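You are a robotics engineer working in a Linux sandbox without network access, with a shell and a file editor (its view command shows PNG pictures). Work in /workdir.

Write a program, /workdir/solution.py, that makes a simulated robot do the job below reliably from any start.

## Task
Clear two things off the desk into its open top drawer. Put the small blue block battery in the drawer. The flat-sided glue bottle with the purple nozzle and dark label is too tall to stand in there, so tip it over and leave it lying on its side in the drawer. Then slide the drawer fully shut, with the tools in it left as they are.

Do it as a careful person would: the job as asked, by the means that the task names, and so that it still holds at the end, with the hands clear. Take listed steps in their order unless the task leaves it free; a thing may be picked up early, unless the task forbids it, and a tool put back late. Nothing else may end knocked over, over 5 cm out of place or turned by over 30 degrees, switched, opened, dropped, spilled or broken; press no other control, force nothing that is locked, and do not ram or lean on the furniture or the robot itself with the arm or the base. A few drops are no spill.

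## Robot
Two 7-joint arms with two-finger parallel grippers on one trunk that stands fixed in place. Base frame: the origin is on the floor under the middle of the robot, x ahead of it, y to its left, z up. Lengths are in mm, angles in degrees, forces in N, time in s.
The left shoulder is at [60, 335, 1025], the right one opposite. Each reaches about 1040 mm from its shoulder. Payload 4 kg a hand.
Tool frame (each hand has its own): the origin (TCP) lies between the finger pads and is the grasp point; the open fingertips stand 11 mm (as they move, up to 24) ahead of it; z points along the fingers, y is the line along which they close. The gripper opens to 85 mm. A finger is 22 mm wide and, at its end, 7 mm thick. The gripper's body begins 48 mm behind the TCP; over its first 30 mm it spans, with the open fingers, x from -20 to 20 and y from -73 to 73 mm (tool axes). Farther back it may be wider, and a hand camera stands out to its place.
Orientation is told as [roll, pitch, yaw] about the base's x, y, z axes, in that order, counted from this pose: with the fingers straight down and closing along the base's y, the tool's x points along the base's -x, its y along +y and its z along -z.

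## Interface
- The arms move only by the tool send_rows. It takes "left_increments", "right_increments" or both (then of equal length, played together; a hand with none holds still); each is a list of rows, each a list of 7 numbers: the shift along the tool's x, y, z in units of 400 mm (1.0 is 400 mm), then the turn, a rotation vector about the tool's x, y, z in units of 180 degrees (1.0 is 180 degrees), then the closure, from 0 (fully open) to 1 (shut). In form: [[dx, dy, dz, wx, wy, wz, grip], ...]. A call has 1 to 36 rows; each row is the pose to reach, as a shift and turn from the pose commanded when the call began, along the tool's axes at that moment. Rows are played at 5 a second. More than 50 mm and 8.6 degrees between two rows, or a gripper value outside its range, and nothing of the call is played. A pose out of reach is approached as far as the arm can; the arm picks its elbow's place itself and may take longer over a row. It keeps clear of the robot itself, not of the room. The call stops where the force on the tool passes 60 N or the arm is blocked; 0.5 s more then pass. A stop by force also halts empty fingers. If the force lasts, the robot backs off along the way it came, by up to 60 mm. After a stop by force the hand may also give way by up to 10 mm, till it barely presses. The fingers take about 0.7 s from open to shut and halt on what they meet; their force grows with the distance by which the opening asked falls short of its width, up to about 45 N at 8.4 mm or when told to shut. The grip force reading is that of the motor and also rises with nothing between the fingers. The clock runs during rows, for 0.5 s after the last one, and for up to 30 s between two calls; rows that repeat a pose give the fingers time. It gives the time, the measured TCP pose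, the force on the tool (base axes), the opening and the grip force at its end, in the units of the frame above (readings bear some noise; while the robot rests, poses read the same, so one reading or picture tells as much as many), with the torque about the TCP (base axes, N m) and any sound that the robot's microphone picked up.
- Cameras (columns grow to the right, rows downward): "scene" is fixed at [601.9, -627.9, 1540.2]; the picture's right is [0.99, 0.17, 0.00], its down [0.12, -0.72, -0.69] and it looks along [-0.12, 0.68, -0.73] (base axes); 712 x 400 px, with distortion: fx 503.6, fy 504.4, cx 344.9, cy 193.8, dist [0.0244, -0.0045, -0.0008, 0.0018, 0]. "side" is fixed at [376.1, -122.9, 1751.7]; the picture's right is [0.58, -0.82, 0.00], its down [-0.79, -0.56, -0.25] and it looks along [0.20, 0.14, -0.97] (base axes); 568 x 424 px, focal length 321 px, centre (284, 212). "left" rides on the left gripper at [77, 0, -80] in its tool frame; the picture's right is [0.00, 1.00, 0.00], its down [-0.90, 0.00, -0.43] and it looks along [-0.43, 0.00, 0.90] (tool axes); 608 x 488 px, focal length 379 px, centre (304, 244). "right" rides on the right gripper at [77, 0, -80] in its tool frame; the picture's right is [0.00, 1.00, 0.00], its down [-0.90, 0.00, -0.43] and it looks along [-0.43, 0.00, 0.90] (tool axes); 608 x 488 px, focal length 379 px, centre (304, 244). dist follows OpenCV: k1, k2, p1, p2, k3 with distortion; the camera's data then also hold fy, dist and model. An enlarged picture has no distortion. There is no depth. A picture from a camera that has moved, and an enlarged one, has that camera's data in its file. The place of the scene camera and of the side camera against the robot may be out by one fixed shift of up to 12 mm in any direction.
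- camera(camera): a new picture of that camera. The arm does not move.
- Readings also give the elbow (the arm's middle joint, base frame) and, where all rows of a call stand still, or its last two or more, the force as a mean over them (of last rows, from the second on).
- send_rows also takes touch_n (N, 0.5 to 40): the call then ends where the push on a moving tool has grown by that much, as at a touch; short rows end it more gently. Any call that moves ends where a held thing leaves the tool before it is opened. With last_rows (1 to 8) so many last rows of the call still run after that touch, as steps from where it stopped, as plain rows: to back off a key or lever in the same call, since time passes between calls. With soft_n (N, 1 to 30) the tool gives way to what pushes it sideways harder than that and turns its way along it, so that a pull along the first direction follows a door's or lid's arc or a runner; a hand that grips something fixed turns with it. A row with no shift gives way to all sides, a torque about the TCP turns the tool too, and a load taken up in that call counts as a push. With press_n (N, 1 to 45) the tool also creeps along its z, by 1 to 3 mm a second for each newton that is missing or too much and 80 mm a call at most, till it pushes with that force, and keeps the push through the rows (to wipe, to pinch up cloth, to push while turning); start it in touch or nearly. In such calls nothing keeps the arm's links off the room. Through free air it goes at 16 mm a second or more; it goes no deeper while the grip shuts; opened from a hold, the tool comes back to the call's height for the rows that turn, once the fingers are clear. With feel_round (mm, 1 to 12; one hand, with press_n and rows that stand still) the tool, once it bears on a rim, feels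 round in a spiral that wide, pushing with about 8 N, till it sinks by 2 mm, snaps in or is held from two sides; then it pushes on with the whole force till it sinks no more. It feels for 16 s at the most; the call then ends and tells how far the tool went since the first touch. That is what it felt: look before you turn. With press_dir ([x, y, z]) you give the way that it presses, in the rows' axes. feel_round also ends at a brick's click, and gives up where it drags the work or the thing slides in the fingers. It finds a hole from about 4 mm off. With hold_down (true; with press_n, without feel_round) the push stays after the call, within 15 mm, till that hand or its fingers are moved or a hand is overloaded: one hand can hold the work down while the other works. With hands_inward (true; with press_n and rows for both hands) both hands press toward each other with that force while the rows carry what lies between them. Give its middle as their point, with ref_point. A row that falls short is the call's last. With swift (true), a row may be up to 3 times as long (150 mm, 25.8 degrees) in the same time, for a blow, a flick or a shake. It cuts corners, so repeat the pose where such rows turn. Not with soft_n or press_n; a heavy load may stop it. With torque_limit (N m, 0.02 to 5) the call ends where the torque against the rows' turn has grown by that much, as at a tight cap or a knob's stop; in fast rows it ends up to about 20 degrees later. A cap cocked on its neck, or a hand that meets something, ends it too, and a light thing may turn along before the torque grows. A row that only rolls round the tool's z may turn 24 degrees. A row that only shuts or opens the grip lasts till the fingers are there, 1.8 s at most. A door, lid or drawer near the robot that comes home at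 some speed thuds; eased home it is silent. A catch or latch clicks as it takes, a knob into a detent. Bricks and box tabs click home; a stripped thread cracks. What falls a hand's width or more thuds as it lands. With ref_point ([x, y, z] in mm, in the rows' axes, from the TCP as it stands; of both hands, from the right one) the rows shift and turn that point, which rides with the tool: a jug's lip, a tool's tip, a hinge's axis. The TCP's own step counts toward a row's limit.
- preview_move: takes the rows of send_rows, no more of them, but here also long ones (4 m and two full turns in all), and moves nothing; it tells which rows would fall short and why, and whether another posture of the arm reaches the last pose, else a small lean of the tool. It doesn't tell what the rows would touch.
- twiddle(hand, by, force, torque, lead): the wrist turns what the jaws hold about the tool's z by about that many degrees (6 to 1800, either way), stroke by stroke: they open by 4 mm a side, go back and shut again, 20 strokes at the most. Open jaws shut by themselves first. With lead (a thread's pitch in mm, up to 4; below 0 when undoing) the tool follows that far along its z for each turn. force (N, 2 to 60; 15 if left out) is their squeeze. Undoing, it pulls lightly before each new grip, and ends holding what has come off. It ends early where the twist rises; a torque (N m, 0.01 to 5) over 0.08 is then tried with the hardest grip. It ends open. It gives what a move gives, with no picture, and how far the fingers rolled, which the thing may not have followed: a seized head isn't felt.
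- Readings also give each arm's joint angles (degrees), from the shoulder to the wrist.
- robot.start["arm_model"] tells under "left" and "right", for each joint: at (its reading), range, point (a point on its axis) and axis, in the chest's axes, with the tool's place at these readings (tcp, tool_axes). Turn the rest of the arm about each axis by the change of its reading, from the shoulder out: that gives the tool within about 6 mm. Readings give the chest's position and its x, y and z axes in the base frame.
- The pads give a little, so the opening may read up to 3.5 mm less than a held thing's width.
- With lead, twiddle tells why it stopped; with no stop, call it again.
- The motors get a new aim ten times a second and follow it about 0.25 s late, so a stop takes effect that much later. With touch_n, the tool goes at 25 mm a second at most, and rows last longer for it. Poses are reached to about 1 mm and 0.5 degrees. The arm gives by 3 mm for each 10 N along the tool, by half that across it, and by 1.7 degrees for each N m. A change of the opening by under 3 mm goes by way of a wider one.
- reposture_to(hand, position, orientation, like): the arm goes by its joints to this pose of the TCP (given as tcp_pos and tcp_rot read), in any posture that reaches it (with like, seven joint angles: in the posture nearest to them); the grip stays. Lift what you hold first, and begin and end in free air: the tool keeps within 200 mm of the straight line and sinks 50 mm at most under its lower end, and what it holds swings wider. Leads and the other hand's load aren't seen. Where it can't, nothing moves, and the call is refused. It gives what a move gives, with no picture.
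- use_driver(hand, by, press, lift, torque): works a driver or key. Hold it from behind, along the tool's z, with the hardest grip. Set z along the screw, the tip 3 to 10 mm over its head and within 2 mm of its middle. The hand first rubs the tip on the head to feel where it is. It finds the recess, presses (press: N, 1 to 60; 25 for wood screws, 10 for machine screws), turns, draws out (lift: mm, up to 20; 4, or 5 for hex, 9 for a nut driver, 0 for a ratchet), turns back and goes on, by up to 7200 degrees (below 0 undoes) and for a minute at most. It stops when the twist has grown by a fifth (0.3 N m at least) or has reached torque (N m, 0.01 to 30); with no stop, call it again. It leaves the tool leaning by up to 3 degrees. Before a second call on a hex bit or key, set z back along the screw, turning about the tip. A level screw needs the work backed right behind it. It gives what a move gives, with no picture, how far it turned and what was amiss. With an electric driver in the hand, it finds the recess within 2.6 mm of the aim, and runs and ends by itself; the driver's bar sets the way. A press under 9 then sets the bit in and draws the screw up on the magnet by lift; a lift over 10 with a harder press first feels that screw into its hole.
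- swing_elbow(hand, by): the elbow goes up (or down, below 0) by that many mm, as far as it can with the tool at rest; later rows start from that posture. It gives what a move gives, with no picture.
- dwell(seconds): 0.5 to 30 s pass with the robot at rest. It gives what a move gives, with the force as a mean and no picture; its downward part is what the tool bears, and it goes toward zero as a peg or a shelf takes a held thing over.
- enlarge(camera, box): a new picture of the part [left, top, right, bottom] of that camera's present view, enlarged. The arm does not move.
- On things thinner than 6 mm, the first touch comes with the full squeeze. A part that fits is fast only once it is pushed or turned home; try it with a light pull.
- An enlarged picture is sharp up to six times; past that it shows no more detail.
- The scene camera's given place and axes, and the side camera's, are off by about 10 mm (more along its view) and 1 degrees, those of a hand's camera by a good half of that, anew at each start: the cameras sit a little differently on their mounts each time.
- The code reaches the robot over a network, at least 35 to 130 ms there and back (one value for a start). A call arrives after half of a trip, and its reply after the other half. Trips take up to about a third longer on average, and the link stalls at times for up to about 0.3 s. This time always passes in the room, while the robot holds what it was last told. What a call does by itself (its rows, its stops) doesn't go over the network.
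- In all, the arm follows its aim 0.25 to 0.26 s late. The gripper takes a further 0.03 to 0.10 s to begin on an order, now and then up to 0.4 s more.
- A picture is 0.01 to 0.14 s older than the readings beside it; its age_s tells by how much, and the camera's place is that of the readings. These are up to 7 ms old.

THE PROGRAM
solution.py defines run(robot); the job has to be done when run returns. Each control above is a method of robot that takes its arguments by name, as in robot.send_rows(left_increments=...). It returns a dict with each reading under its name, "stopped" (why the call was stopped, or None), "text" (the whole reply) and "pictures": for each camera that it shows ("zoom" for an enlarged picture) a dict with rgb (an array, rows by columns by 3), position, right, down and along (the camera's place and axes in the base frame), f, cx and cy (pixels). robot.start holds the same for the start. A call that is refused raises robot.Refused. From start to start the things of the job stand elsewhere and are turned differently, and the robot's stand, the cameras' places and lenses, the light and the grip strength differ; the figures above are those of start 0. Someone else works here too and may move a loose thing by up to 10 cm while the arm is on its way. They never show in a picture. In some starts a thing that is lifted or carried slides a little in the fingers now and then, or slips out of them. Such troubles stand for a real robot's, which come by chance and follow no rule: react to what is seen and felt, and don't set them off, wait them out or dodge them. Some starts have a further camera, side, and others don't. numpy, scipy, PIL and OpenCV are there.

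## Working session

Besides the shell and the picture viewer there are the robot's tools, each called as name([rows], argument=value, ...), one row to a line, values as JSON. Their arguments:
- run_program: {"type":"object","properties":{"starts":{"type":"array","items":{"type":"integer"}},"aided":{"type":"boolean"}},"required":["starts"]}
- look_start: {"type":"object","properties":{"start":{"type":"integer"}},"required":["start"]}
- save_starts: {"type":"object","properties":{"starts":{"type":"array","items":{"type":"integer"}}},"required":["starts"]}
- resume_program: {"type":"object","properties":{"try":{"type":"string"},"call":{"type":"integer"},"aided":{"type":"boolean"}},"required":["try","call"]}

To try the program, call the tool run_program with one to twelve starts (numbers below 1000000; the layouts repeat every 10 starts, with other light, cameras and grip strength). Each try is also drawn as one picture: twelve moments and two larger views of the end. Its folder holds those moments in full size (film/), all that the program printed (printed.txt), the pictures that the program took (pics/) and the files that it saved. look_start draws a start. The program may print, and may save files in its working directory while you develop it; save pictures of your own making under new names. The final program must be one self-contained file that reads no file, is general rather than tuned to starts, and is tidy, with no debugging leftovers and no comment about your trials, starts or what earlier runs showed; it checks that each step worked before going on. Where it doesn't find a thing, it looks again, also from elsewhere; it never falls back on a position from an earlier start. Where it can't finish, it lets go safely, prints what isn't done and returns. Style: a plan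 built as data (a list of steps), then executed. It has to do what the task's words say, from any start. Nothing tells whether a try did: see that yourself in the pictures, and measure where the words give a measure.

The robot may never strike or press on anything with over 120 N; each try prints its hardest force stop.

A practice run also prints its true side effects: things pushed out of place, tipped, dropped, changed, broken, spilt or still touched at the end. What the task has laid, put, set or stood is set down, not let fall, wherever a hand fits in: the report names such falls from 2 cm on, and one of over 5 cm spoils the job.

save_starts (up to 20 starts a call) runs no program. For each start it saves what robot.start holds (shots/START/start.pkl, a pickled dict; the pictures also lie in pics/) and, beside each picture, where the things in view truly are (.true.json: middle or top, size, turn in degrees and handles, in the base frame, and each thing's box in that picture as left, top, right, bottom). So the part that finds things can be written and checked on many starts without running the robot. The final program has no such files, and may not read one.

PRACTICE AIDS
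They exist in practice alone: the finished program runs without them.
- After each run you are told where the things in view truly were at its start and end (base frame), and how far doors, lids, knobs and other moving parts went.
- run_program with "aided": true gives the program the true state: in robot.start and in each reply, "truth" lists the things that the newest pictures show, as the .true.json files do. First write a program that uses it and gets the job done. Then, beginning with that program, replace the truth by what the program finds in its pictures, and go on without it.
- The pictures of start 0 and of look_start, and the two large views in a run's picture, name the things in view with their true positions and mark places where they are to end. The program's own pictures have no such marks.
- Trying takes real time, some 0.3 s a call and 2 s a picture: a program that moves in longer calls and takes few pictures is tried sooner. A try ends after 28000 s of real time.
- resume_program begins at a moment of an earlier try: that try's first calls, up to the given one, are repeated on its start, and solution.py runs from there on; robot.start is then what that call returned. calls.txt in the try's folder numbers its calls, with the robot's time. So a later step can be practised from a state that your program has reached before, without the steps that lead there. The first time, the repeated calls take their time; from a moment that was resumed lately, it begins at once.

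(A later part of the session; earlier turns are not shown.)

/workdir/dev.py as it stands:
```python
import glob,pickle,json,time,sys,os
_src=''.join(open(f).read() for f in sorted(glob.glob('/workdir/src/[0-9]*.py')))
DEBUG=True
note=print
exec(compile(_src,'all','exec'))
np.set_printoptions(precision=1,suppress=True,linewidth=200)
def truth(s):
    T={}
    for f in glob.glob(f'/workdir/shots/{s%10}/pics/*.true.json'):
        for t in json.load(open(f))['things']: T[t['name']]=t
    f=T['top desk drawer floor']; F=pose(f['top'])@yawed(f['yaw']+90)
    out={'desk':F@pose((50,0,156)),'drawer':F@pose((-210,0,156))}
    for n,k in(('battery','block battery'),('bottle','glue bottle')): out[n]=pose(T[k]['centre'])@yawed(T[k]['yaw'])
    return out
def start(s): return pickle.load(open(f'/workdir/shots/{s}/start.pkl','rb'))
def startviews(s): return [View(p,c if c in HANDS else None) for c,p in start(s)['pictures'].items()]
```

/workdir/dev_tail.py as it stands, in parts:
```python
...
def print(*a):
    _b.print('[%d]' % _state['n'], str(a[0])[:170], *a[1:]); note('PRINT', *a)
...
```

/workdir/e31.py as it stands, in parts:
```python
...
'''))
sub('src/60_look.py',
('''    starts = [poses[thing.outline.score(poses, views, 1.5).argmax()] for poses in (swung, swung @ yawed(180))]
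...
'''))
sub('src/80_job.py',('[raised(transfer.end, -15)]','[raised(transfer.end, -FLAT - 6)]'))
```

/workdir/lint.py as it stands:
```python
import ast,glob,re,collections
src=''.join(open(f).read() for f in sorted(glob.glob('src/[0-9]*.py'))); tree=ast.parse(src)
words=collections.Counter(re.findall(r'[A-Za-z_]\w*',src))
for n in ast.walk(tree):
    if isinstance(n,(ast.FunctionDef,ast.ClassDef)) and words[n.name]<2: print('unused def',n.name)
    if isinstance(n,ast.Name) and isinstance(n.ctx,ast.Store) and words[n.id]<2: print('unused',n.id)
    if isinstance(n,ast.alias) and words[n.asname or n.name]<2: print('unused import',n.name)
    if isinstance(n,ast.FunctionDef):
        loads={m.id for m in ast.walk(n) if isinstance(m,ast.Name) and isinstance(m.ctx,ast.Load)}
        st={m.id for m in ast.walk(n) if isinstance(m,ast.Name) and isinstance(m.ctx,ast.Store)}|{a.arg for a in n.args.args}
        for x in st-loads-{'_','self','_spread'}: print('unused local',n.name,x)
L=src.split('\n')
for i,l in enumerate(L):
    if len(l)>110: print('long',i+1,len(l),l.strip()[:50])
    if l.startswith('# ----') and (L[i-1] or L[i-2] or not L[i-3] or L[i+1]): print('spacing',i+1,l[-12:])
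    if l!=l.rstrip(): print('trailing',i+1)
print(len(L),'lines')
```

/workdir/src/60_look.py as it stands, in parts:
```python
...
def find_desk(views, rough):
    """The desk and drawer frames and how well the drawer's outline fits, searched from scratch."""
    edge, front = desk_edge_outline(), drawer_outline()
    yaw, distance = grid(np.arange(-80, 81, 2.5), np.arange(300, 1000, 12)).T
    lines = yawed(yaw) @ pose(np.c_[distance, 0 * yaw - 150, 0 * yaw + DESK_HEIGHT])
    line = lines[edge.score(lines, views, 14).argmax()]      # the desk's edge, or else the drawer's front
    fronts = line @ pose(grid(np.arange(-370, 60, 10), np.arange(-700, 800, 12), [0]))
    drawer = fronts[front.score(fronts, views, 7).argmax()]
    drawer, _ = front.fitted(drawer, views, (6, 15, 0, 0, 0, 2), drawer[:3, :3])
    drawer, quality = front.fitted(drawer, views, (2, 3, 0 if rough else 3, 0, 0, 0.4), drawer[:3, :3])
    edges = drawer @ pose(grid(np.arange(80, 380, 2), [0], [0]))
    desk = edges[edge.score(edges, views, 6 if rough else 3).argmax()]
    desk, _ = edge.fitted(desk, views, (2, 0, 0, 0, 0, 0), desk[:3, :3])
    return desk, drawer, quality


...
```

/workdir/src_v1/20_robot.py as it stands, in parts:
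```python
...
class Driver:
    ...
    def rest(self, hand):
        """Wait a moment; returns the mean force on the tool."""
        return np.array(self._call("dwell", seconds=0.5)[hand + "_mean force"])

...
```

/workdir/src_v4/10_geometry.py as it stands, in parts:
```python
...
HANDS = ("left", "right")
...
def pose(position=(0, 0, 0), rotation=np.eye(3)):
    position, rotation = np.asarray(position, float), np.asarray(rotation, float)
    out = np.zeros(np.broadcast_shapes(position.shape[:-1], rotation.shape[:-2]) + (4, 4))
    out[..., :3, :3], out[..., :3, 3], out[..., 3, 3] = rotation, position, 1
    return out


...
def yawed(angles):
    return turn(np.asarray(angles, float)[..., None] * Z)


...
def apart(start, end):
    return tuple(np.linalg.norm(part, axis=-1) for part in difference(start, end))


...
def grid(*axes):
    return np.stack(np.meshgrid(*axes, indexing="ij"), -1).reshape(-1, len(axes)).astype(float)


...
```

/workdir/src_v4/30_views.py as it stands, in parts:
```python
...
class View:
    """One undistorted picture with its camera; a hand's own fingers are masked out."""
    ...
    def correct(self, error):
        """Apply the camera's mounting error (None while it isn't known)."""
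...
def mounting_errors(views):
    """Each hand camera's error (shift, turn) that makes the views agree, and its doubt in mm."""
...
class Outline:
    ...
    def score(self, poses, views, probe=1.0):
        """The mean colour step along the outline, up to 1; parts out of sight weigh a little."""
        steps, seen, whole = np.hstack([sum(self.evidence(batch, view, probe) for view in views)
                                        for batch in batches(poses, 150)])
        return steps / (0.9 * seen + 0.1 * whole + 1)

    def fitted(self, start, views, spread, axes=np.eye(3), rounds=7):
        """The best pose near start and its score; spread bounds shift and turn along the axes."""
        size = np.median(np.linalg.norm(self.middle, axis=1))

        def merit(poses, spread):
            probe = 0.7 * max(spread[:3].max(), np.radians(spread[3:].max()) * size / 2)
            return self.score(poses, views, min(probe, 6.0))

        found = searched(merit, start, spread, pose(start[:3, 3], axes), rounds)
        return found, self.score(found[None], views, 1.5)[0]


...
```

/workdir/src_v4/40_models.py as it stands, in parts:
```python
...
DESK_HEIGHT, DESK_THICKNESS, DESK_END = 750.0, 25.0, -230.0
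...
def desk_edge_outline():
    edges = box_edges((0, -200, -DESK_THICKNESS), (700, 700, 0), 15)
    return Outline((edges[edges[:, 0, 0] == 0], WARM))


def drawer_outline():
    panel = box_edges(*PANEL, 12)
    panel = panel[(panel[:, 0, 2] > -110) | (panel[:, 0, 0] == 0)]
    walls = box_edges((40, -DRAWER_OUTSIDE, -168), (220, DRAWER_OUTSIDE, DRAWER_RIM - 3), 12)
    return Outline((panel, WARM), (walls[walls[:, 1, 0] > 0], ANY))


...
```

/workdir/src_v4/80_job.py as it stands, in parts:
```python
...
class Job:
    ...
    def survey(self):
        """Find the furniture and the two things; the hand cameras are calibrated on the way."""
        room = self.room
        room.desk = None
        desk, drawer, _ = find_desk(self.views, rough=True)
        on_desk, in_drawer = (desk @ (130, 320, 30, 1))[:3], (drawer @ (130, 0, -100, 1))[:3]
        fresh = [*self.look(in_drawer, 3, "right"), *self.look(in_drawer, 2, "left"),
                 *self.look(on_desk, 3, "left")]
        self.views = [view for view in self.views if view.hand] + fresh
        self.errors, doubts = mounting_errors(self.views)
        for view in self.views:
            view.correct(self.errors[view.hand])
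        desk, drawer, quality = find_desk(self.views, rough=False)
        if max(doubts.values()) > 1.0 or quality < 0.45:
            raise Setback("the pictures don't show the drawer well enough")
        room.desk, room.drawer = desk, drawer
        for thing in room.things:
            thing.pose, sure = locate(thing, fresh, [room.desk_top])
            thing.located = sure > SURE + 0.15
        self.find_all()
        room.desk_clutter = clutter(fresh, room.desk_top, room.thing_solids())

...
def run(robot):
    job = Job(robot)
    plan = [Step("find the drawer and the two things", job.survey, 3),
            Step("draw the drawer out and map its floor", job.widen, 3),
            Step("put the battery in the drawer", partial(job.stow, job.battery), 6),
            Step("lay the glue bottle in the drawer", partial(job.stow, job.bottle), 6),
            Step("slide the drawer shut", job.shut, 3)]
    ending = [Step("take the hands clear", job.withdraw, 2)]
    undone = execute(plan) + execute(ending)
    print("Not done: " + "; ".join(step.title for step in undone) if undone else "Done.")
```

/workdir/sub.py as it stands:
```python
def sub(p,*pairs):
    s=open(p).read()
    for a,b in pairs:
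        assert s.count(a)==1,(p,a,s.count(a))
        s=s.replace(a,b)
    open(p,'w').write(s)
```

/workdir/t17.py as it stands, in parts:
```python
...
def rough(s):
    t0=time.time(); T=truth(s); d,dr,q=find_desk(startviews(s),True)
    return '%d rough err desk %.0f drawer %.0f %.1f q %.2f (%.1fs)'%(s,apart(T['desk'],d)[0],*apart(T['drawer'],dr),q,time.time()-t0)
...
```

View /workdir/runs/023_start210/film.png

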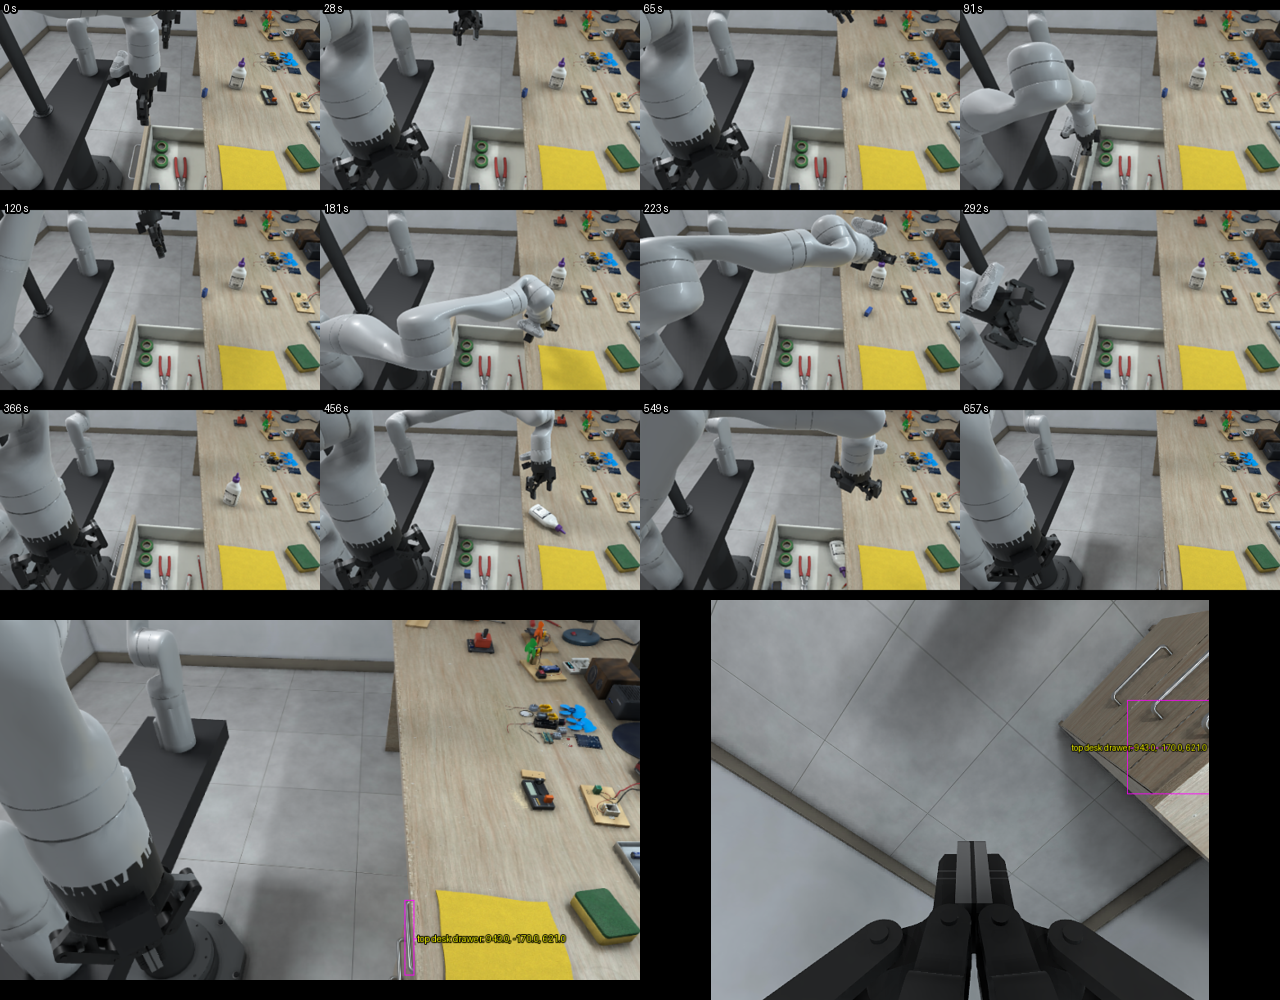

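```bash
cd /workdir; python lint.py; rm -rf src_v4; cp -r src src_v4; cat src/[0-9]*.py > solution.py; python -c "import solution"; md5sum solution.py
```

```text
unused def run
1755 lines
152fbcc492e34a2d2b313ff57560d2c0  solution.py
```

run_program(starts=[300,301,302,303,304,305])

```text
start 300: the program ran to its end; ended at 472 s after 188 calls; force stops 0; side effects: none; picture: runs/024_start300/film.png
truly, at the start (base frame, mm): block battery middle [701.0, 167.0, 774.0], turned -126.0 degrees; top desk drawer floor top [640.0, -170.0, 594.0], turned -90.0 degrees; glue bottle middle [861.0, 250.0, 837.0], turned 162.0 degrees; top desk drawer middle [643.0, -170.0, 621.0], slid to 300.0 (shut 0.0, open 380.0); tape measure middle [505.0, -280.0, 627.0], turned -82.0 degrees; insulating tape middle [515.0, -125.0, 603.0], turned -50.0 degrees; pliers middle [597.0, -182.0, 602.0], turned -86.0 degrees; microfibre cloth middle [842.0, -232.0, 753.0]
truly, at the end (base frame, mm): block battery middle [838.0, -214.0, 618.0], turned 151.0 degrees; glue bottle middle [970.0, -99.0, 615.0], turned 6.0 degrees; top desk drawer middle [943.0, -170.0, 621.0], slid to -0.0 (shut 0.0, open 380.0)
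truly, parts that move: top desk drawer slides from 0 (shut) to 380 (open) mm: 300 at the start, -0 to 367.9 on the way, -0 at the end; tester slider slides from 0 (shut) to 14 (open) mm: -0 at the start, -0 to -0 on the way, -0 at the end; connector lever seven turns from 0 (shut) to 16 (open) degrees: -0 at the start, -0 to -0 on the way, -0 at the end; connector lever five turns from 0 (shut) to 16 (open) degrees: -0 at the start, -0 to -0 on the way, -0 at the end; connector lever eight turns from 0 (shut) to 16 (open) degrees: -0 at the start, -0 to -0 on the way, -0 at the end; sprung jaw slides from 0 (shut) to 3 (open) mm: -0 at the start, -0 to -0 on the way, -0 at the end; middle desk drawer slides from 0 (shut) to 380 (open) mm: 0 at the start, 0 to 0 on the way, 0 at the end
Done.

start 301: the program ran to its end; ended at 502 s after 196 calls; force stops 0; side effects: none; picture: runs/024_start301/film.png
truly, at the start (base frame, mm): block battery middle [864.0, 205.0, 774.0], turned -78.0 degrees; top desk drawer floor top [640.0, -120.0, 594.0], turned -90.0 degrees; glue bottle middle [784.0, 188.0, 837.0], turned 144.0 degrees; top desk drawer middle [643.0, -120.0, 621.0], slid to 300.0 (shut 0.0, open 380.0); tape measure middle [505.0, -230.0, 627.0], turned -82.0 degrees; pliers middle [597.0, -132.0, 602.0], turned -86.0 degrees; insulating tape middle [515.0, -75.0, 603.0], turned -50.0 degrees; microfibre cloth middle [842.0, -182.0, 753.0]; marker pen middle [700.0, -195.0, 603.0], turned -100.0 degrees; insulating tape middle [510.0, 0.0, 603.0], turned -90.0 degrees
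truly, at the end (base frame, mm): block battery middle [834.0, -161.0, 618.0], turned 150.0 degrees; glue bottle middle [972.0, -49.0, 615.0], turned 11.0 degrees; top desk drawer middle [943.0, -120.0, 621.0], slid to -0.0 (shut 0.0, open 380.0)
truly, parts that move: top desk drawer slides from 0 (shut) to 380 (open) mm: 300 at the start, -0 to 369.4 on the way, -0 at the end; tester slider slides from 0 (shut) to 14 (open) mm: -0 at the start, -0 to -0 on the way, -0 at the end; sprung jaw slides from 0 (shut) to 3 (open) mm: -0 at the start, -0 to -0 on the way, -0 at the end; connector lever seven turns from 0 (shut) to 16 (open) degrees: -0 at the start, -0 to -0 on the way, -0 at the end; connector lever five turns from 0 (shut) to 16 (open) degrees: -0 at the start, -0 to -0 on the way, -0 at the end; middle desk drawer slides from 0 (shut) to 380 (open) mm: 0 at the start, 0 to 0 on the way, 0 at the end
put the battery in the drawer: the battery seemed to have been moved
Done.

start 302: the program ran to its end; ended at 426 s after 174 calls; force stops 0; side effects: none; picture: runs/024_start302/film.png
truly, at the start (base frame, mm): block battery middle [896.0, 196.0, 774.0], turned -12.0 degrees; top desk drawer floor top [640.0, -120.0, 594.0], turned -90.0 degrees; glue bottle middle [875.0, 284.0, 837.0], turned 23.0 degrees; top desk drawer middle [643.0, -120.0, 621.0], slid to 300.0 (shut 0.0, open 380.0); microfibre cloth middle [842.0, -182.0, 753.0]; tape measure middle [505.0, -230.0, 627.0], turned -82.0 degrees; marker pen middle [700.0, -195.0, 603.0], turned -100.0 degrees; pliers middle [597.0, -131.0, 602.0], turned -86.0 degrees; insulating tape middle [515.0, -75.0, 603.0], turned -50.0 degrees
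truly, at the end (base frame, mm): block battery middle [832.0, -164.0, 618.0], turned -120.0 degrees; glue bottle middle [960.0, -29.0, 615.0], turned -132.0 degrees; top desk drawer middle [943.0, -120.0, 621.0], slid to -0.0 (shut 0.0, open 380.0)
truly, parts that move: top desk drawer slides from 0 (shut) to 380 (open) mm: 300 at the start, -0 to 371.4 on the way, -0 at the end; tester slider slides from 0 (shut) to 14 (open) mm: -0 at the start, -0 to -0 on the way, -0 at the end; sprung jaw slides from 0 (shut) to 3 (open) mm: -0 at the start, -0 to -0 on the way, -0 at the end; connector lever seven turns from 0 (shut) to 16 (open) degrees: -0 at the start, -0 to -0 on the way, -0 at the end; connector lever five turns from 0 (shut) to 16 (open) degrees: -0 at the start, -0 to -0 on the way, -0 at the end; connector lever eight turns from 0 (shut) to 16 (open) degrees: -0 at the start, -0 to -0 on the way, -0 at the end; middle desk drawer slides from 0 (shut) to 380 (open) mm: 0 at the start, 0 to 0 on the way, 0 at the end
Done.

start 303: the program ran to its end; ended at 542 s after 194 calls; force stops 0; side effects: none; picture: runs/024_start303/film.png
truly, at the start (base frame, mm): block battery middle [904.0, 222.0, 774.0], turned -88.0 degrees; top desk drawer floor top [640.0, -120.0, 594.0], turned -90.0 degrees; glue bottle middle [776.0, 130.0, 837.0], turned 137.0 degrees; top desk drawer middle [643.0, -120.0, 621.0], slid to 300.0 (shut 0.0, open 380.0); tape measure middle [505.0, -230.0, 627.0], turned -82.0 degrees; pliers middle [597.0, -132.0, 602.0], turned -86.0 degrees; insulating tape middle [515.0, -75.0, 603.0], turned -50.0 degrees; microfibre cloth middle [842.0, -182.0, 753.0]; insulating tape middle [510.0, 0.0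, 603.0], turned -90.0 degrees; marker pen middle [700.0, -195.0, 603.0], turned -100.0 degrees
truly, at the end (base frame, mm): block battery middle [907.0, -254.0, 618.0], turned -180.0 degrees; glue bottle middle [967.0, -48.0, 615.0], turned 12.0 degrees; top desk drawer middle [943.0, -120.0, 621.0], slid to -0.0 (shut 0.0, open 380.0)
truly, parts that move: top desk drawer slides from 0 (shut) to 380 (open) mm: 300 at the start, -0 to 370.2 on the way, -0 at the end; tester slider slides from 0 (shut) to 14 (open) mm: -0 at the start, -0 to -0 on the way, -0 at the end; sprung jaw slides from 0 (shut) to 3 (open) mm: -0 at the start, -0 to -0 on the way, -0 at the end; connector lever seven turns from 0 (shut) to 16 (open) degrees: -0 at the start, -0 to -0 on the way, -0 at the end; connector lever five turns from 0 (shut) to 16 (open) degrees: -0 at the start, -0 to -0 on the way, -0 at the end
put the battery in the drawer: the battery seemed to have been moved
Done.

start 304: the program ran to its end; ended at 391 s after 147 calls; force stops 0; side effects: none; picture: runs/024_start304/film.png
truly, at the start (base frame, mm): block battery middle [908.0, 327.0, 774.0], turned -161.0 degrees; top desk drawer floor top [640.0, -120.0, 594.0], turned -90.0 degrees; glue bottle middle [741.0, 415.0, 837.0], turned 134.0 degrees; top desk drawer middle [643.0, -120.0, 621.0], slid to 300.0 (shut 0.0, open 380.0); tape measure middle [505.0, -230.0, 627.0], turned -82.0 degrees; microfibre cloth middle [842.0, -182.0, 753.0]; insulating tape middle [515.0, -75.0, 603.0], turned -50.0 degrees; pliers middle [597.0, -132.0, 602.0], turned -86.0 degrees
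truly, at the end (base frame, mm): block battery middle [836.0, -163.0, 618.0], turned 60.0 degrees; glue bottle middle [971.0, -48.0, 615.0], turned 0.0 degrees; top desk drawer middle [943.0, -120.0, 621.0], slid to -0.0 (shut 0.0, open 380.0)
truly, parts that move: top desk drawer slides from 0 (shut) to 380 (open) mm: 300 at the start, -0 to 370.4 on the way, -0 at the end; tester slider slides from 0 (shut) to 14 (open) mm: -0 at the start, -0 to -0 on the way, -0 at the end; sprung jaw slides from 0 (shut) to 3 (open) mm: -0 at the start, -0 to -0 on the way, -0 at the end; connector lever seven turns from 0 (shut) to 16 (open) degrees: -0 at the start, -0 to -0 on the way, -0 at the end; connector lever five turns from 0 (shut) to 16 (open) degrees: -0 at the start, -0 to -0 on the way, -0 at the end; middle desk drawer slides from 0 (shut) to 380 (open) mm: 0 at the start, 0 to 0 on the way, 0 at the end
Done.

start 305: the program ran to its end; ended at 473 s after 186 calls; force stops 0; side effects: none; picture: runs/024_start305/film.png
truly, at the start (base frame, mm): block battery middle [778.0, 143.0, 774.0], turned -95.0 degrees; top desk drawer floor top [590.0, -120.0, 594.0], turned -90.0 degrees; glue bottle middle [813.0, 291.0, 837.0], turned -4.0 degrees; top desk drawer middle [593.0, -120.0, 621.0], slid to 300.0 (shut 0.0, open 380.0); microfibre cloth middle [792.0, -182.0, 753.0]; tape measure middle [455.0, -230.0, 627.0], turned -82.0 degrees; pliers middle [547.0, -132.0, 602.0], turned -86.0 degrees; insulating tape middle [465.0, -75.0, 603.0], turned -50.0 degrees; marker pen middle [650.0, -195.0, 603.0], turned -100.0 degrees; insulating tape middle [460.0, 0.0, 603.0], turned -90.0 degrees
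truly, at the end (base frame, mm): block battery middle [845.0, 8.0, 618.0], turned 0.0 degrees; glue bottle middle [919.0, -52.0, 615.0], turned -168.0 degrees; top desk drawer middle [893.0, -120.0, 621.0], slid to -0.0 (shut 0.0, open 380.0)
truly, parts that move: top desk drawer slides from 0 (shut) to 380 (open) mm: 300 at the start, -0 to 369.3 on the way, -0 at the end; tester slider slides from 0 (shut) to 14 (open) mm: -0 at the start, -0 to -0 on the way, -0 at the end; sprung jaw slides from 0 (shut) to 3 (open) mm: -0 at the start, -0 to -0 on the way, -0 at the end; connector lever seven turns from 0 (shut) to 16 (open) degrees: -0 at the start, -0 to -0 on the way, -0 at the end; connector lever five turns from 0 (shut) to 16 (open) degrees: -0 at the start, -0 to -0 on the way, -0 at the end; connector lever eight turns from 0 (shut) to 16 (open) degrees: -0 at the start, -0 to -0 on the way, -0 at the end
Done.
```

run_program(starts=[306,307,308,309,310,311])

```text
start 306: the program ran to its end; ended at 382 s after 142 calls; force stops 0; side effects: none; picture: runs/025_start306/film.png
truly, at the start (base frame, mm): block battery middle [635.0, 246.0, 774.0], turned -37.0 degrees; top desk drawer floor top [750.0, -56.0, 594.0], turned -45.0 degrees; glue bottle middle [730.0, 146.0, 837.0], turned -139.0 degrees; top desk drawer middle [752.0, -54.0, 621.0], slid to 300.0 (shut 0.0, open 380.0)
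truly, at the end (base frame, mm): block battery middle [904.0, 52.0, 618.0], turned -75.0 degrees; glue bottle middle [911.0, 232.0, 615.0], turned 99.0 degrees; top desk drawer middle [964.0, 158.0, 621.0], slid to -0.0 (shut 0.0, open 380.0)
truly, parts that move: top desk drawer slides from 0 (shut) to 380 (open) mm: 300 at the start, -0 to 370.7 on the way, -0 at the end; tester slider slides from 0 (shut) to 14 (open) mm: -0 at the start, -0 to -0 on the way, -0 at the end; sprung jaw slides from 0 (shut) to 3 (open) mm: -0 at the start, -0 to -0 on the way, -0 at the end; middle desk drawer slides from 0 (shut) to 380 (open) mm: 0 at the start, 0 to 0 on the way, 0 at the end
Done.

start 307: the program ran to its end; ended at 404 s after 161 calls; force stops 0; side effects: none; picture: runs/025_start307/film.png
truly, at the start (base frame, mm): block battery middle [482.0, 769.0, 774.0], turned 174.0 degrees; top desk drawer floor top [573.0, 332.0, 594.0], turned -45.0 degrees; glue bottle middle [519.0, 522.0, 837.0], turned 69.0 degrees; top desk drawer middle [575.0, 335.0, 621.0], slid to 300.0 (shut 0.0, open 380.0)
truly, at the end (base frame, mm): block battery middle [753.0, 441.0, 618.0], turned 165.0 degrees; glue bottle middle [774.0, 617.0, 615.0], turned 15.0 degrees; top desk drawer middle [787.0, 547.0, 621.0], slid to -0.0 (shut 0.0, open 380.0)
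truly, parts that move: top desk drawer slides from 0 (shut) to 380 (open) mm: 300 at the start, -0 to 370.4 on the way, -0 at the end; tester slider slides from 0 (shut) to 14 (open) mm: -0 at the start, -0 to -0 on the way, -0 at the end; sprung jaw slides from 0 (shut) to 3 (open) mm: -0 at the start, -0 to -0 on the way, -0 at the end; middle desk drawer slides from 0 (shut) to 380 (open) mm: 0 at the start, 0 to 0 on the way, 0 at the end
find the drawer and the two things: the pictures don't show the drawer well enough
Done.

start 308: the program ran to its end; ended at 405 s after 157 calls; force stops 0; side effects: none; picture: runs/025_start308/film.png
truly, at the start (base frame, mm): block battery middle [718.0, 140.0, 774.0], turned 158.0 degrees; top desk drawer floor top [640.0, -70.0, 594.0], turned -90.0 degrees; glue bottle middle [799.0, 200.0, 837.0], turned -22.0 degrees; top desk drawer middle [643.0, -70.0, 621.0], slid to 300.0 (shut 0.0, open 380.0); tape measure middle [505.0, -180.0, 627.0], turned -82.0 degrees
truly, at the end (base frame, mm): block battery middle [845.0, -122.0, 618.0], turned 30.0 degrees; glue bottle middle [968.0, 3.0, 615.0], turned -168.0 degrees; top desk drawer middle [943.0, -70.0, 621.0], slid to -0.0 (shut 0.0, open 380.0)
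truly, parts that move: top desk drawer slides from 0 (shut) to 380 (open) mm: 300 at the start, -0 to 369.6 on the way, -0 at the end; tester slider slides from 0 (shut) to 14 (open) mm: -0 at the start, -0 to -0 on the way, -0 at the end; sprung jaw slides from 0 (shut) to 3 (open) mm: -0 at the start, -0 to -0 on the way, -0 at the end; middle desk drawer slides from 0 (shut) to 380 (open) mm: 0 at the start, 0 to 0 on the way, 0 at the end
Done.

start 309: the program ran to its end; ended at 401 s after 163 calls; force stops 0; side effects: none; picture: runs/025_start309/film.png
truly, at the start (base frame, mm): block battery middle [659.0, -56.0, 774.0], turned -173.0 degrees; top desk drawer floor top [590.0, -170.0, 594.0], turned -90.0 degrees; glue bottle middle [848.0, 195.0, 837.0], turned -64.0 degrees; top desk drawer middle [593.0, -170.0, 621.0], slid to 300.0 (shut 0.0, open 380.0); tape measure middle [455.0, -280.0, 627.0], turned -82.0 degrees; microfibre cloth middle [792.0, -232.0, 753.0]
truly, at the end (base frame, mm): block battery middle [794.0, -222.0, 618.0], turned -150.0 degrees; glue bottle middle [917.0, -96.0, 615.0], turned -168.0 degrees; top desk drawer middle [893.0, -170.0, 621.0], slid to -0.0 (shut 0.0, open 380.0)
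truly, parts that move: top desk drawer slides from 0 (shut) to 380 (open) mm: 300 at the start, -0 to 368.7 on the way, -0 at the end; tester slider slides from 0 (shut) to 14 (open) mm: -0 at the start, -0 to -0 on the way, -0 at the end; sprung jaw slides from 0 (shut) to 3 (open) mm: -0 at the start, -0 to -0 on the way, -0 at the end; connector lever seven turns from 0 (shut) to 16 (open) degrees: -0 at the start, -0 to -0 on the way, -0 at the end
Done.

start 310: the program ran to its end; ended at 493 s after 189 calls; force stops 0; side effects: none; picture: runs/025_start310/film.png
truly, at the start (base frame, mm): block battery middle [701.0, 167.0, 774.0], turned -126.0 degrees; top desk drawer floor top [640.0, -170.0, 594.0], turned -90.0 degrees; glue bottle middle [861.0, 250.0, 837.0], turned 162.0 degrees; top desk drawer middle [643.0, -170.0, 621.0], slid to 300.0 (shut 0.0, open 380.0); tape measure middle [505.0, -280.0, 627.0], turned -82.0 degrees; insulating tape middle [515.0, -125.0, 603.0], turned -50.0 degrees; pliers middle [597.0, -182.0, 602.0], turned -86.0 degrees; microfibre cloth middle [842.0, -232.0, 753.0]; insulating tape middle [510.0, -50.0, 603.0], turned -90.0 degrees; marker pen middle [700.0, -245.0, 603.0], turned -100.0 degrees
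truly, at the end (base frame, mm): block battery middle [898.0, -53.0, 618.0], turned -89.0 degrees; glue bottle middle [971.0, -99.0, 615.0], turned 0.0 degrees; top desk drawer middle [943.0, -170.0, 621.0], slid to -0.0 (shut 0.0, open 380.0)
truly, parts that move: top desk drawer slides from 0 (shut) to 380 (open) mm: 300 at the start, -0 to 369 on the way, -0 at the end; tester slider slides from 0 (shut) to 14 (open) mm: -0 at the start, -0 to -0 on the way, -0 at the end; connector lever seven turns from 0 (shut) to 16 (open) degrees: -0 at the start, -0 to -0 on the way, -0 at the end; connector lever five turns from 0 (shut) to 16 (open) degrees: -0 at the start, -0 to -0 on the way, -0 at the end; connector lever eight turns from 0 (shut) to 16 (open) degrees: -0 at the start, -0 to -0 on the way, -0 at the end; sprung jaw slides from 0 (shut) to 3 (open) mm: -0 at the start, -0 to -0 on the way, -0 at the end; middle desk drawer slides from 0 (shut) to 380 (open) mm: 0 at the start, 0 to 0 on the way, 0 at the end
Done.

start 311: the program ran to its end; ended at 524 s after 212 calls; force stops 0; side effects: none; picture: runs/025_start311/film.png
truly, at the start (base frame, mm): block battery middle [864.0, 205.0, 774.0], turned -78.0 degrees; top desk drawer floor top [640.0, -120.0, 594.0], turned -90.0 degrees; glue bottle middle [784.0, 188.0, 837.0], turned 144.0 degrees; top desk drawer middle [643.0, -120.0, 621.0], slid to 300.0 (shut 0.0, open 380.0); insulating tape middle [510.0, 0.0, 603.0], turned -90.0 degrees
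truly, at the end (base frame, mm): block battery middle [907.0, -252.0, 618.0], turned -180.0 degrees; glue bottle middle [970.0, -52.0, 615.0], turned -168.0 degrees; top desk drawer middle [943.0, -120.0, 621.0], slid to -0.0 (shut 0.0, open 380.0)
truly, parts that move: top desk drawer slides from 0 (shut) to 380 (open) mm: 300 at the start, -0 to 370.2 on the way, -0 at the end; tester slider slides from 0 (shut) to 14 (open) mm: -0 at the start, -0 to -0 on the way, -0 at the end; sprung jaw slides from 0 (shut) to 3 (open) mm: -0 at the start, -0 to -0 on the way, -0 at the end; connector lever seven turns from 0 (shut) to 16 (open) degrees: -0 at the start, -0 to -0 on the way, -0 at the end; connector lever five turns from 0 (shut) to 16 (open) degrees: -0 at the start, -0 to -0 on the way, -0 at the end; connector lever eight turns from 0 (shut) to 16 (open) degrees: -0 at the start, -0 to -0 on the way, -0 at the end
put the battery in the drawer: the battery seemed to have been moved
Done.
```

```bash
cd /workdir; cat > t42.py <<'EOF'
from dev import *
from PIL import Image
def load(run,n):
    j=json.load(open(f'runs/{run}/pics/{n}.json')); j['rgb']=np.array(Image.open(f'runs/{run}/pics/{n}.png').convert('RGB'))
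    c=n.split('_')[1]
    return View(j,c if c in HANDS else None)
def survey(run,rounds):
    names=[os.path.basename(f)[:-5] for f in sorted(glob.glob(f'runs/{run}/pics/*.json'))]
    first=[n for n in names if n.startswith('000')]; rest=[n for n in names if not n.startswith('000')]
    vs=[load(run,n) for n in first]; T=truth(int(run.split('start')[1]))
    for k in range(rounds):
        desk,drawer,q=find_desk(vs,True); print(run,k,'rough',np.round(apart(desk,T['desk']),1),'%.2f'%q,end=' ')
        fresh=[load(run,n) for n in rest[8*k:8*k+8]]
        vs=[v for v in vs if v.hand]+fresh
        e,d=mounting_errors(vs)
        for v in vs: v.correct(e[v.hand])
        desk,drawer,q=find_desk(vs,False); print('doubts',{h:round(float(x),2) for h,x in d.items()},'q %.2f'%q,np.round(apart(desk,T['desk']),1),flush=True)
    return vs
if __name__=='__main__':
    vs=survey('025_start307',2)
    ims=[cv2.resize(v.rgb,(304,244)) for v in vs[2:18]]
    Image.fromarray(np.vstack([np.hstack(ims[i:i+4]) for i in range(0,16,4)])).save('viz/s307.png')
    for r in sorted(glob.glob('runs/02[1245]_*')):
        if '307' not in r: survey(r[5:],1)
EOF
timeout 570 python t42.py
```

```text
025_start307 0 rough [592.4  90.4] 0.20 doubts {'left': 0.93, 'right': 0.86} q 0.58 [63.9  0. ]
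025_start307 1 rough [64.1  0. ] 0.58 doubts {'left': 0.15, 'right': 0.26} q 0.50 [1. 0.]
021_start200 0 rough [12.2  0.4] 0.40 doubts {'left': 0.31, 'right': 0.31} q 0.63 [2.9 0. ]
021_start201 0 rough [17.9  0.3] 0.41 doubts {'left': 0.36, 'right': 0.47} q 0.66 [1.3 0.2]
021_start202 0 rough [80.1  0.5] 0.49 doubts {'left': 0.25, 'right': 0.34} q 0.62 [0.9 0.1]
021_start203 0 rough [67.7  0.1] 0.43 doubts {'left': 0.33, 'right': 0.42} q 0.65 [1.6 0.1]
021_start204 0 rough [1.7 0.3] 0.52 doubts {'left': 0.26, 'right': 0.29} q 0.64 [1.6 0.1]
021_start205 0 rough [11.   0.8] 0.33 doubts {'left': 0.25, 'right': 0.33} q 0.62 [1.2 0.2]
022_start206 0 rough [13.3  1.1] 0.40 doubts {'left': 0.26, 'right': 0.44} q 0.66 [1.2 0. ]
022_start207 0 rough [3.2 0.2] 0.38 doubts {'left': 0.28, 'right': 0.5} q 0.64 [1.1 0. ]
022_start208 0 rough [5.4 0.9] 0.44 doubts {'left': 0.39, 'right': 0.45} q 0.64 [1.7 0. ]
022_start209 0 rough [12.6  2.1] 0.25 doubts {'left': 0.41, 'right': 0.4} q 0.67 [0.4 0. ]
022_start211 0 rough [17.6  0.6] 0.28 doubts {'left': 0.34, 'right': 0.46} q 0.67 [1.1 0. ]
022_start213 0 rough [64.1  0. ] 0.36 doubts {'left': 0.37, 'right': 0.47} q 0.59 [2.2 0. ]
024_start300 0 rough [3.6 0.3] 0.35 doubts {'left': 0.27, 'right': 0.43} q 0.65 [2.1 0.2]
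024_start301 0 rough [13.5  0.6] 0.50 doubts {'left': 0.42, 'right': 0.4} q 0.64 [1.  0.2]
024_start302 0 rough [23.2  0.7] 0.41 doubts {'left': 0.38, 'right': 0.4} q 0.63 [1.2 0. ]
024_start303 0 rough [7.5 1.7] 0.37 doubts {'left': 0.31, 'right': 0.36} q 0.63 [0.4 0.1]
024_start304 0 rough [9.5 0.1] 0.51 doubts {'left': 0.32, 'right': 0.4} q 0.64 [1. 0.]
024_start305 0 rough [391.4   0.2] 0.31 doubts {'left': 0.33, 'right': 0.51} q 0.53 [1.  0.1]
025_start306 0 rough [15.8  0.7] 0.43 doubts {'left': 0.26, 'right': 0.43} q 0.63 [2.3 0. ]
025_start308 0 rough [22.6  0.6] 0.31 doubts {'left': 0.28, 'right': 0.39} q 0.62 [1.  0.1]
025_start309 0 rough [3.4 0.4] 0.42 doubts {'left': 0.27, 'right': 0.37} q 0.68 [1.5 0.1]
```

View /workdir/runs/025_start307/film.png

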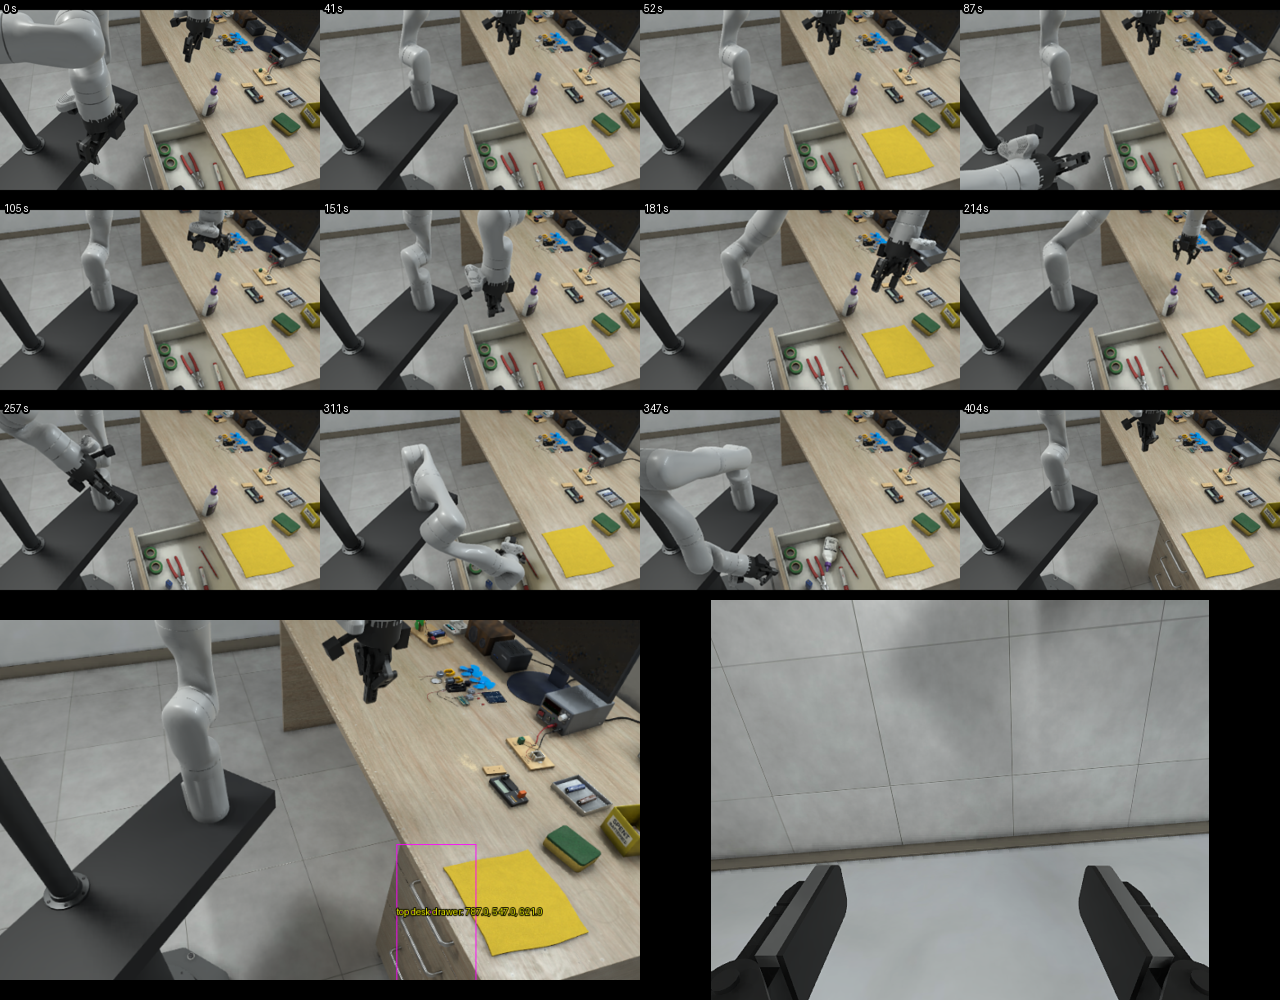

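```bash
cd /workdir; cat > t43.py <<'EOF'
from t42 import *
import multiprocessing as mp
def peaks(outline, poses, views, probe, count):
    scores, found = outline.score(poses, views, probe), []
    for _ in range(count):
        found.append(poses[scores.argmax()])
        shift, spin = apart(found[-1], poses)
        scores[(shift < 50) & (spin < 10)] = -1
    return found
def one(run):
    cv2.setNumThreads(1)
    names=[os.path.basename(f)[:-5] for f in sorted(glob.glob(f'runs/{run}/pics/000*.json')) if 'true' not in f]
    views=[load(run,n) for n in names]; T=truth(int(run.split('start')[1]))
    edge, front = desk_edge_outline(), drawer_outline(); t0=time.process_time()
    yaw, distance = grid(np.arange(-80, 81, 2.5), np.arange(300, 1000, 12)).T
    lines = yawed(yaw) @ pose(np.c_[distance, 0 * yaw - 150, 0 * yaw + DESK_HEIGHT])
    res=[]
    for i,line in enumerate(peaks(edge,lines,views,14,3)):
        fronts = line @ pose(grid(np.arange(-370, 60, 10), np.arange(-700, 800, 12), [0]))
        for j,g in enumerate(peaks(front,fronts,views,7,3)):
            d,q=front.fitted(g, views, (6, 15, 0, 0, 0, 2), g[:3, :3])
            edges = d @ pose(grid(np.arange(80, 380, 2), [0], [0]))
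            res.append((i,j,float(apart(d,T['drawer'])[0]),float(q),float(front.score(d[None],views,5)[0]),float(edge.score(edges,views,6).max())))
    return run,len(views),np.array(res),time.process_time()-t0
if __name__=='__main__':
    runs={r.split('start')[1]:r[5:] for r in sorted(glob.glob('runs/0*')) if os.path.exists(r+'/pics/000_scene.json')}
    with mp.get_context('spawn').Pool(2) as p: out=p.map(one,list(runs.values()),1)
    pickle.dump(out,open('viz/rough.pkl','wb'))
    print(len(out),np.mean([o[3] for o in out]))
    for name,f in dict(first=lambda r:0,q=lambda r:r[:,3].argmax(),q5=lambda r:r[:,4].argmax(),qe=lambda r:(r[:,3]+r[:,5]).argmax(),q5e=lambda r:(r[:,4]+r[:,5]).argmax(),qq5e=lambda r:(r[:,3]+r[:,4]+r[:,5]/2).argmax(),oracle=lambda r:r[:,2].argmin()).items():
        print(name,[(o[0].split('start')[1],int(o[2][f(o[2]),2])) for o in out if o[2][f(o[2]),2]>45])
EOF
timeout 575 python t43.py
```

```text
86 12.368489195709301
first [('39', 151), ('305', 392), ('307', 487)]
q [('305', 390)]
q5 []
qe [('22', 61), ('29', 65), ('45', 366), ('216', 166), ('305', 390)]
q5e [('305', 392)]
qq5e [('305', 390)]
oracle []
```

```bash
cd /workdir; python - <<'EOF'
from sub import sub
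sub('src/30_views.py', ('''    def fitted(self, start, views, spread, axes=np.eye(3), rounds=7):
''', '''    def peaks(self, poses, views, probe, count=3):
        """The best few of the poses, each well away from those before it."""
        scores, found = self.score(poses, views, probe), []
        for _ in range(count):
            found.append(poses[scores.argmax()])
            shift, spin = apart(found[-1], poses)
            scores[(shift < 50) & (spin < 10)] = -1
        return found

    def fitted(self, start, views, spread, axes=np.eye(3), rounds=7):
'''))
sub('src/60_look.py', ('''    line = lines[edge.score(lines, views, 14).argmax()]      # the desk's edge, or else the drawer's front
    fronts = line @ pose(grid(np.arange(-370, 60, 10), np.arange(-700, 800, 12), [0]))
    drawer = fronts[front.score(fronts, views, 7).argmax()]
    drawer, _ = front.fitted(drawer, views, (6, 15, 0, 0, 0, 2), drawer[:3, :3])
''', '''    offsets = pose(grid(np.arange(-370, 60, 10), np.arange(-700, 800, 12), [0]))
    fronts = np.array([front.fitted(guess, views, (6, 15, 0, 0, 0, 2), guess[:3, :3])[0]
                       for line in edge.peaks(lines, views, 14)      # the desk's edge or the drawer's front
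                       for guess in front.peaks(line @ offsets, views, 7)])
    drawer = fronts[front.score(fronts, views, 5).argmax()]
'''))
sub('src/80_job.py', ('''        desk, drawer, _ = find_desk(self.views, rough=True)
        on_desk, in_drawer = (desk @ (130, 320, 30, 1))[:3], (drawer @ (130, 0, -100, 1))[:3]
''', '''        desk, aimed_at, _ = find_desk(self.views, rough=True)
        on_desk, in_drawer = (desk @ (130, 320, 30, 1))[:3], (aimed_at @ (130, 0, -100, 1))[:3]
'''), ('''        self.views = [view for view in self.views if view.hand] + fresh
        self.errors, doubts = mounting_errors(self.views)
        for view in self.views:
            view.correct(self.errors[view.hand])
        desk, drawer, quality = find_desk(self.views, rough=False)
        if max(doubts.values()) > 1.0 or quality < 0.45:
''', '''        self.views += fresh
        hand_views = [view for view in self.views if view.hand]
        self.errors, doubts = mounting_errors(hand_views)
        for view in hand_views:
            view.correct(self.errors[view.hand])
        desk, drawer, quality = find_desk(hand_views[-10:], rough=False)
        if max(doubts.values()) > 0.8 or quality < 0.45 or apart(aimed_at, drawer)[0] > 80:
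'''), ('job.survey, 3)', 'job.survey, 4)'))
EOF
python lint.py; cat > t44.py <<'EOF'
from t42 import *
import multiprocessing as mp
def one(run):
    cv2.setNumThreads(1); t0=time.process_time()
    names=[os.path.basename(f)[:-5] for f in sorted(glob.glob(f'runs/{run}/pics/*.json'))]
    first=[n for n in names if n.startswith('000')]; rest=[n for n in names if not n.startswith('000')]
    vs=[load(run,n) for n in first]; T=truth(int(run.split('start')[1])); out=run
    for k in range(2 if '307' in run else 1):
        desk,aim,q=find_desk(vs,True); out+=' rough %.0f %.0f'%(apart(desk,T['desk'])[0],apart(aim,T['drawer'])[0])
        vs+=[load(run,n) for n in rest[8*k:8*k+8]]
        hv=[v for v in vs if v.hand]
        e,d=mounting_errors(hv)
        for v in hv: v.correct(e[v.hand])
        desk,drawer,q=find_desk(hv[-10:],False); out+=' | doubt %.2f q %.2f err %.1f %.1f aim %.0f;'%(max(d.values()),q,apart(desk,T['desk'])[0],apart(drawer,T['drawer'])[0],apart(aim,drawer)[0])
    return out+' %.0fs'%(time.process_time()-t0)
if __name__=='__main__':
    runs=['025_start307']+[r[5:] for r in sorted(glob.glob('runs/02[1245]_*')) if '307' not in r]
    with mp.get_context('spawn').Pool(2) as p:
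        for r in p.imap(one,runs): print(r,flush=True)
EOF
timeout 575 python t44.py
```

```text
unused def run
1766 lines
025_start307 rough 7 3 | doubt 0.93 q 0.58 err 63.9 0.8 aim 3; rough 2 1 | doubt 0.26 q 0.48 err 1.3 0.9 aim 1; 135s
021_start200 rough 12 10 | doubt 0.31 q 0.63 err 2.9 3.0 aim 9; 51s
021_start201 rough 14 4 | doubt 0.47 q 0.66 err 1.3 1.3 aim 4; 52s
021_start202 rough 80 4 | doubt 0.34 q 0.62 err 0.9 2.0 aim 3; 51s
021_start203 rough 68 2 | doubt 0.42 q 0.64 err 1.6 1.4 aim 1; 56s
021_start204 rough 2 1 | doubt 0.29 q 0.64 err 1.6 1.8 aim 2; 55s
021_start205 rough 11 5 | doubt 0.33 q 0.62 err 1.2 1.1 aim 5; 52s
022_start206 rough 13 4 | doubt 0.44 q 0.66 err 1.2 1.2 aim 4; 47s
022_start207 rough 3 1 | doubt 0.50 q 0.64 err 1.1 1.1 aim 2; 54s
022_start208 rough 5 1 | doubt 0.45 q 0.64 err 1.7 1.2 aim 2; 55s
022_start209 rough 13 15 | doubt 0.41 q 0.67 err 0.4 1.2 aim 15; 59s
022_start211 rough 13 4 | doubt 0.46 q 0.67 err 1.1 1.0 aim 4; 54s
022_start213 rough 64 4 | doubt 0.47 q 0.59 err 2.2 2.2 aim 4; 50s
024_start300 rough 4 7 | doubt 0.43 q 0.65 err 2.0 1.7 aim 7; 47s
024_start301 rough 14 3 | doubt 0.42 q 0.64 err 1.1 1.0 aim 2; 45s
024_start302 rough 23 8 | doubt 0.40 q 0.63 err 1.3 1.1 aim 7; 41s
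024_start303 rough 7 1 | doubt 0.36 q 0.63 err 0.4 0.2 aim 1; 44s
024_start304 rough 9 6 | doubt 0.40 q 0.64 err 0.9 0.9 aim 7; 44s
024_start305 rough 75 23 | doubt 0.51 q 0.53 err 1.0 0.9 aim 24; 51s
025_start306 rough 16 9 | doubt 0.43 q 0.63 err 2.2 1.7 aim 8; 53s
multiprocessing/resource_tracker.py:479: UserWarning: resource_tracker: There appear to be 6 leaked semaphore objects to clean up at shutdown: {'/mp-it6qn8bl', '/mp-r9nzdbfc', '/mp-9ull83jv', '/mp-dil5ljf3', '/mp-2jksja5g', '/mp-5wf0lyhq'}
  warnings.warn(
```

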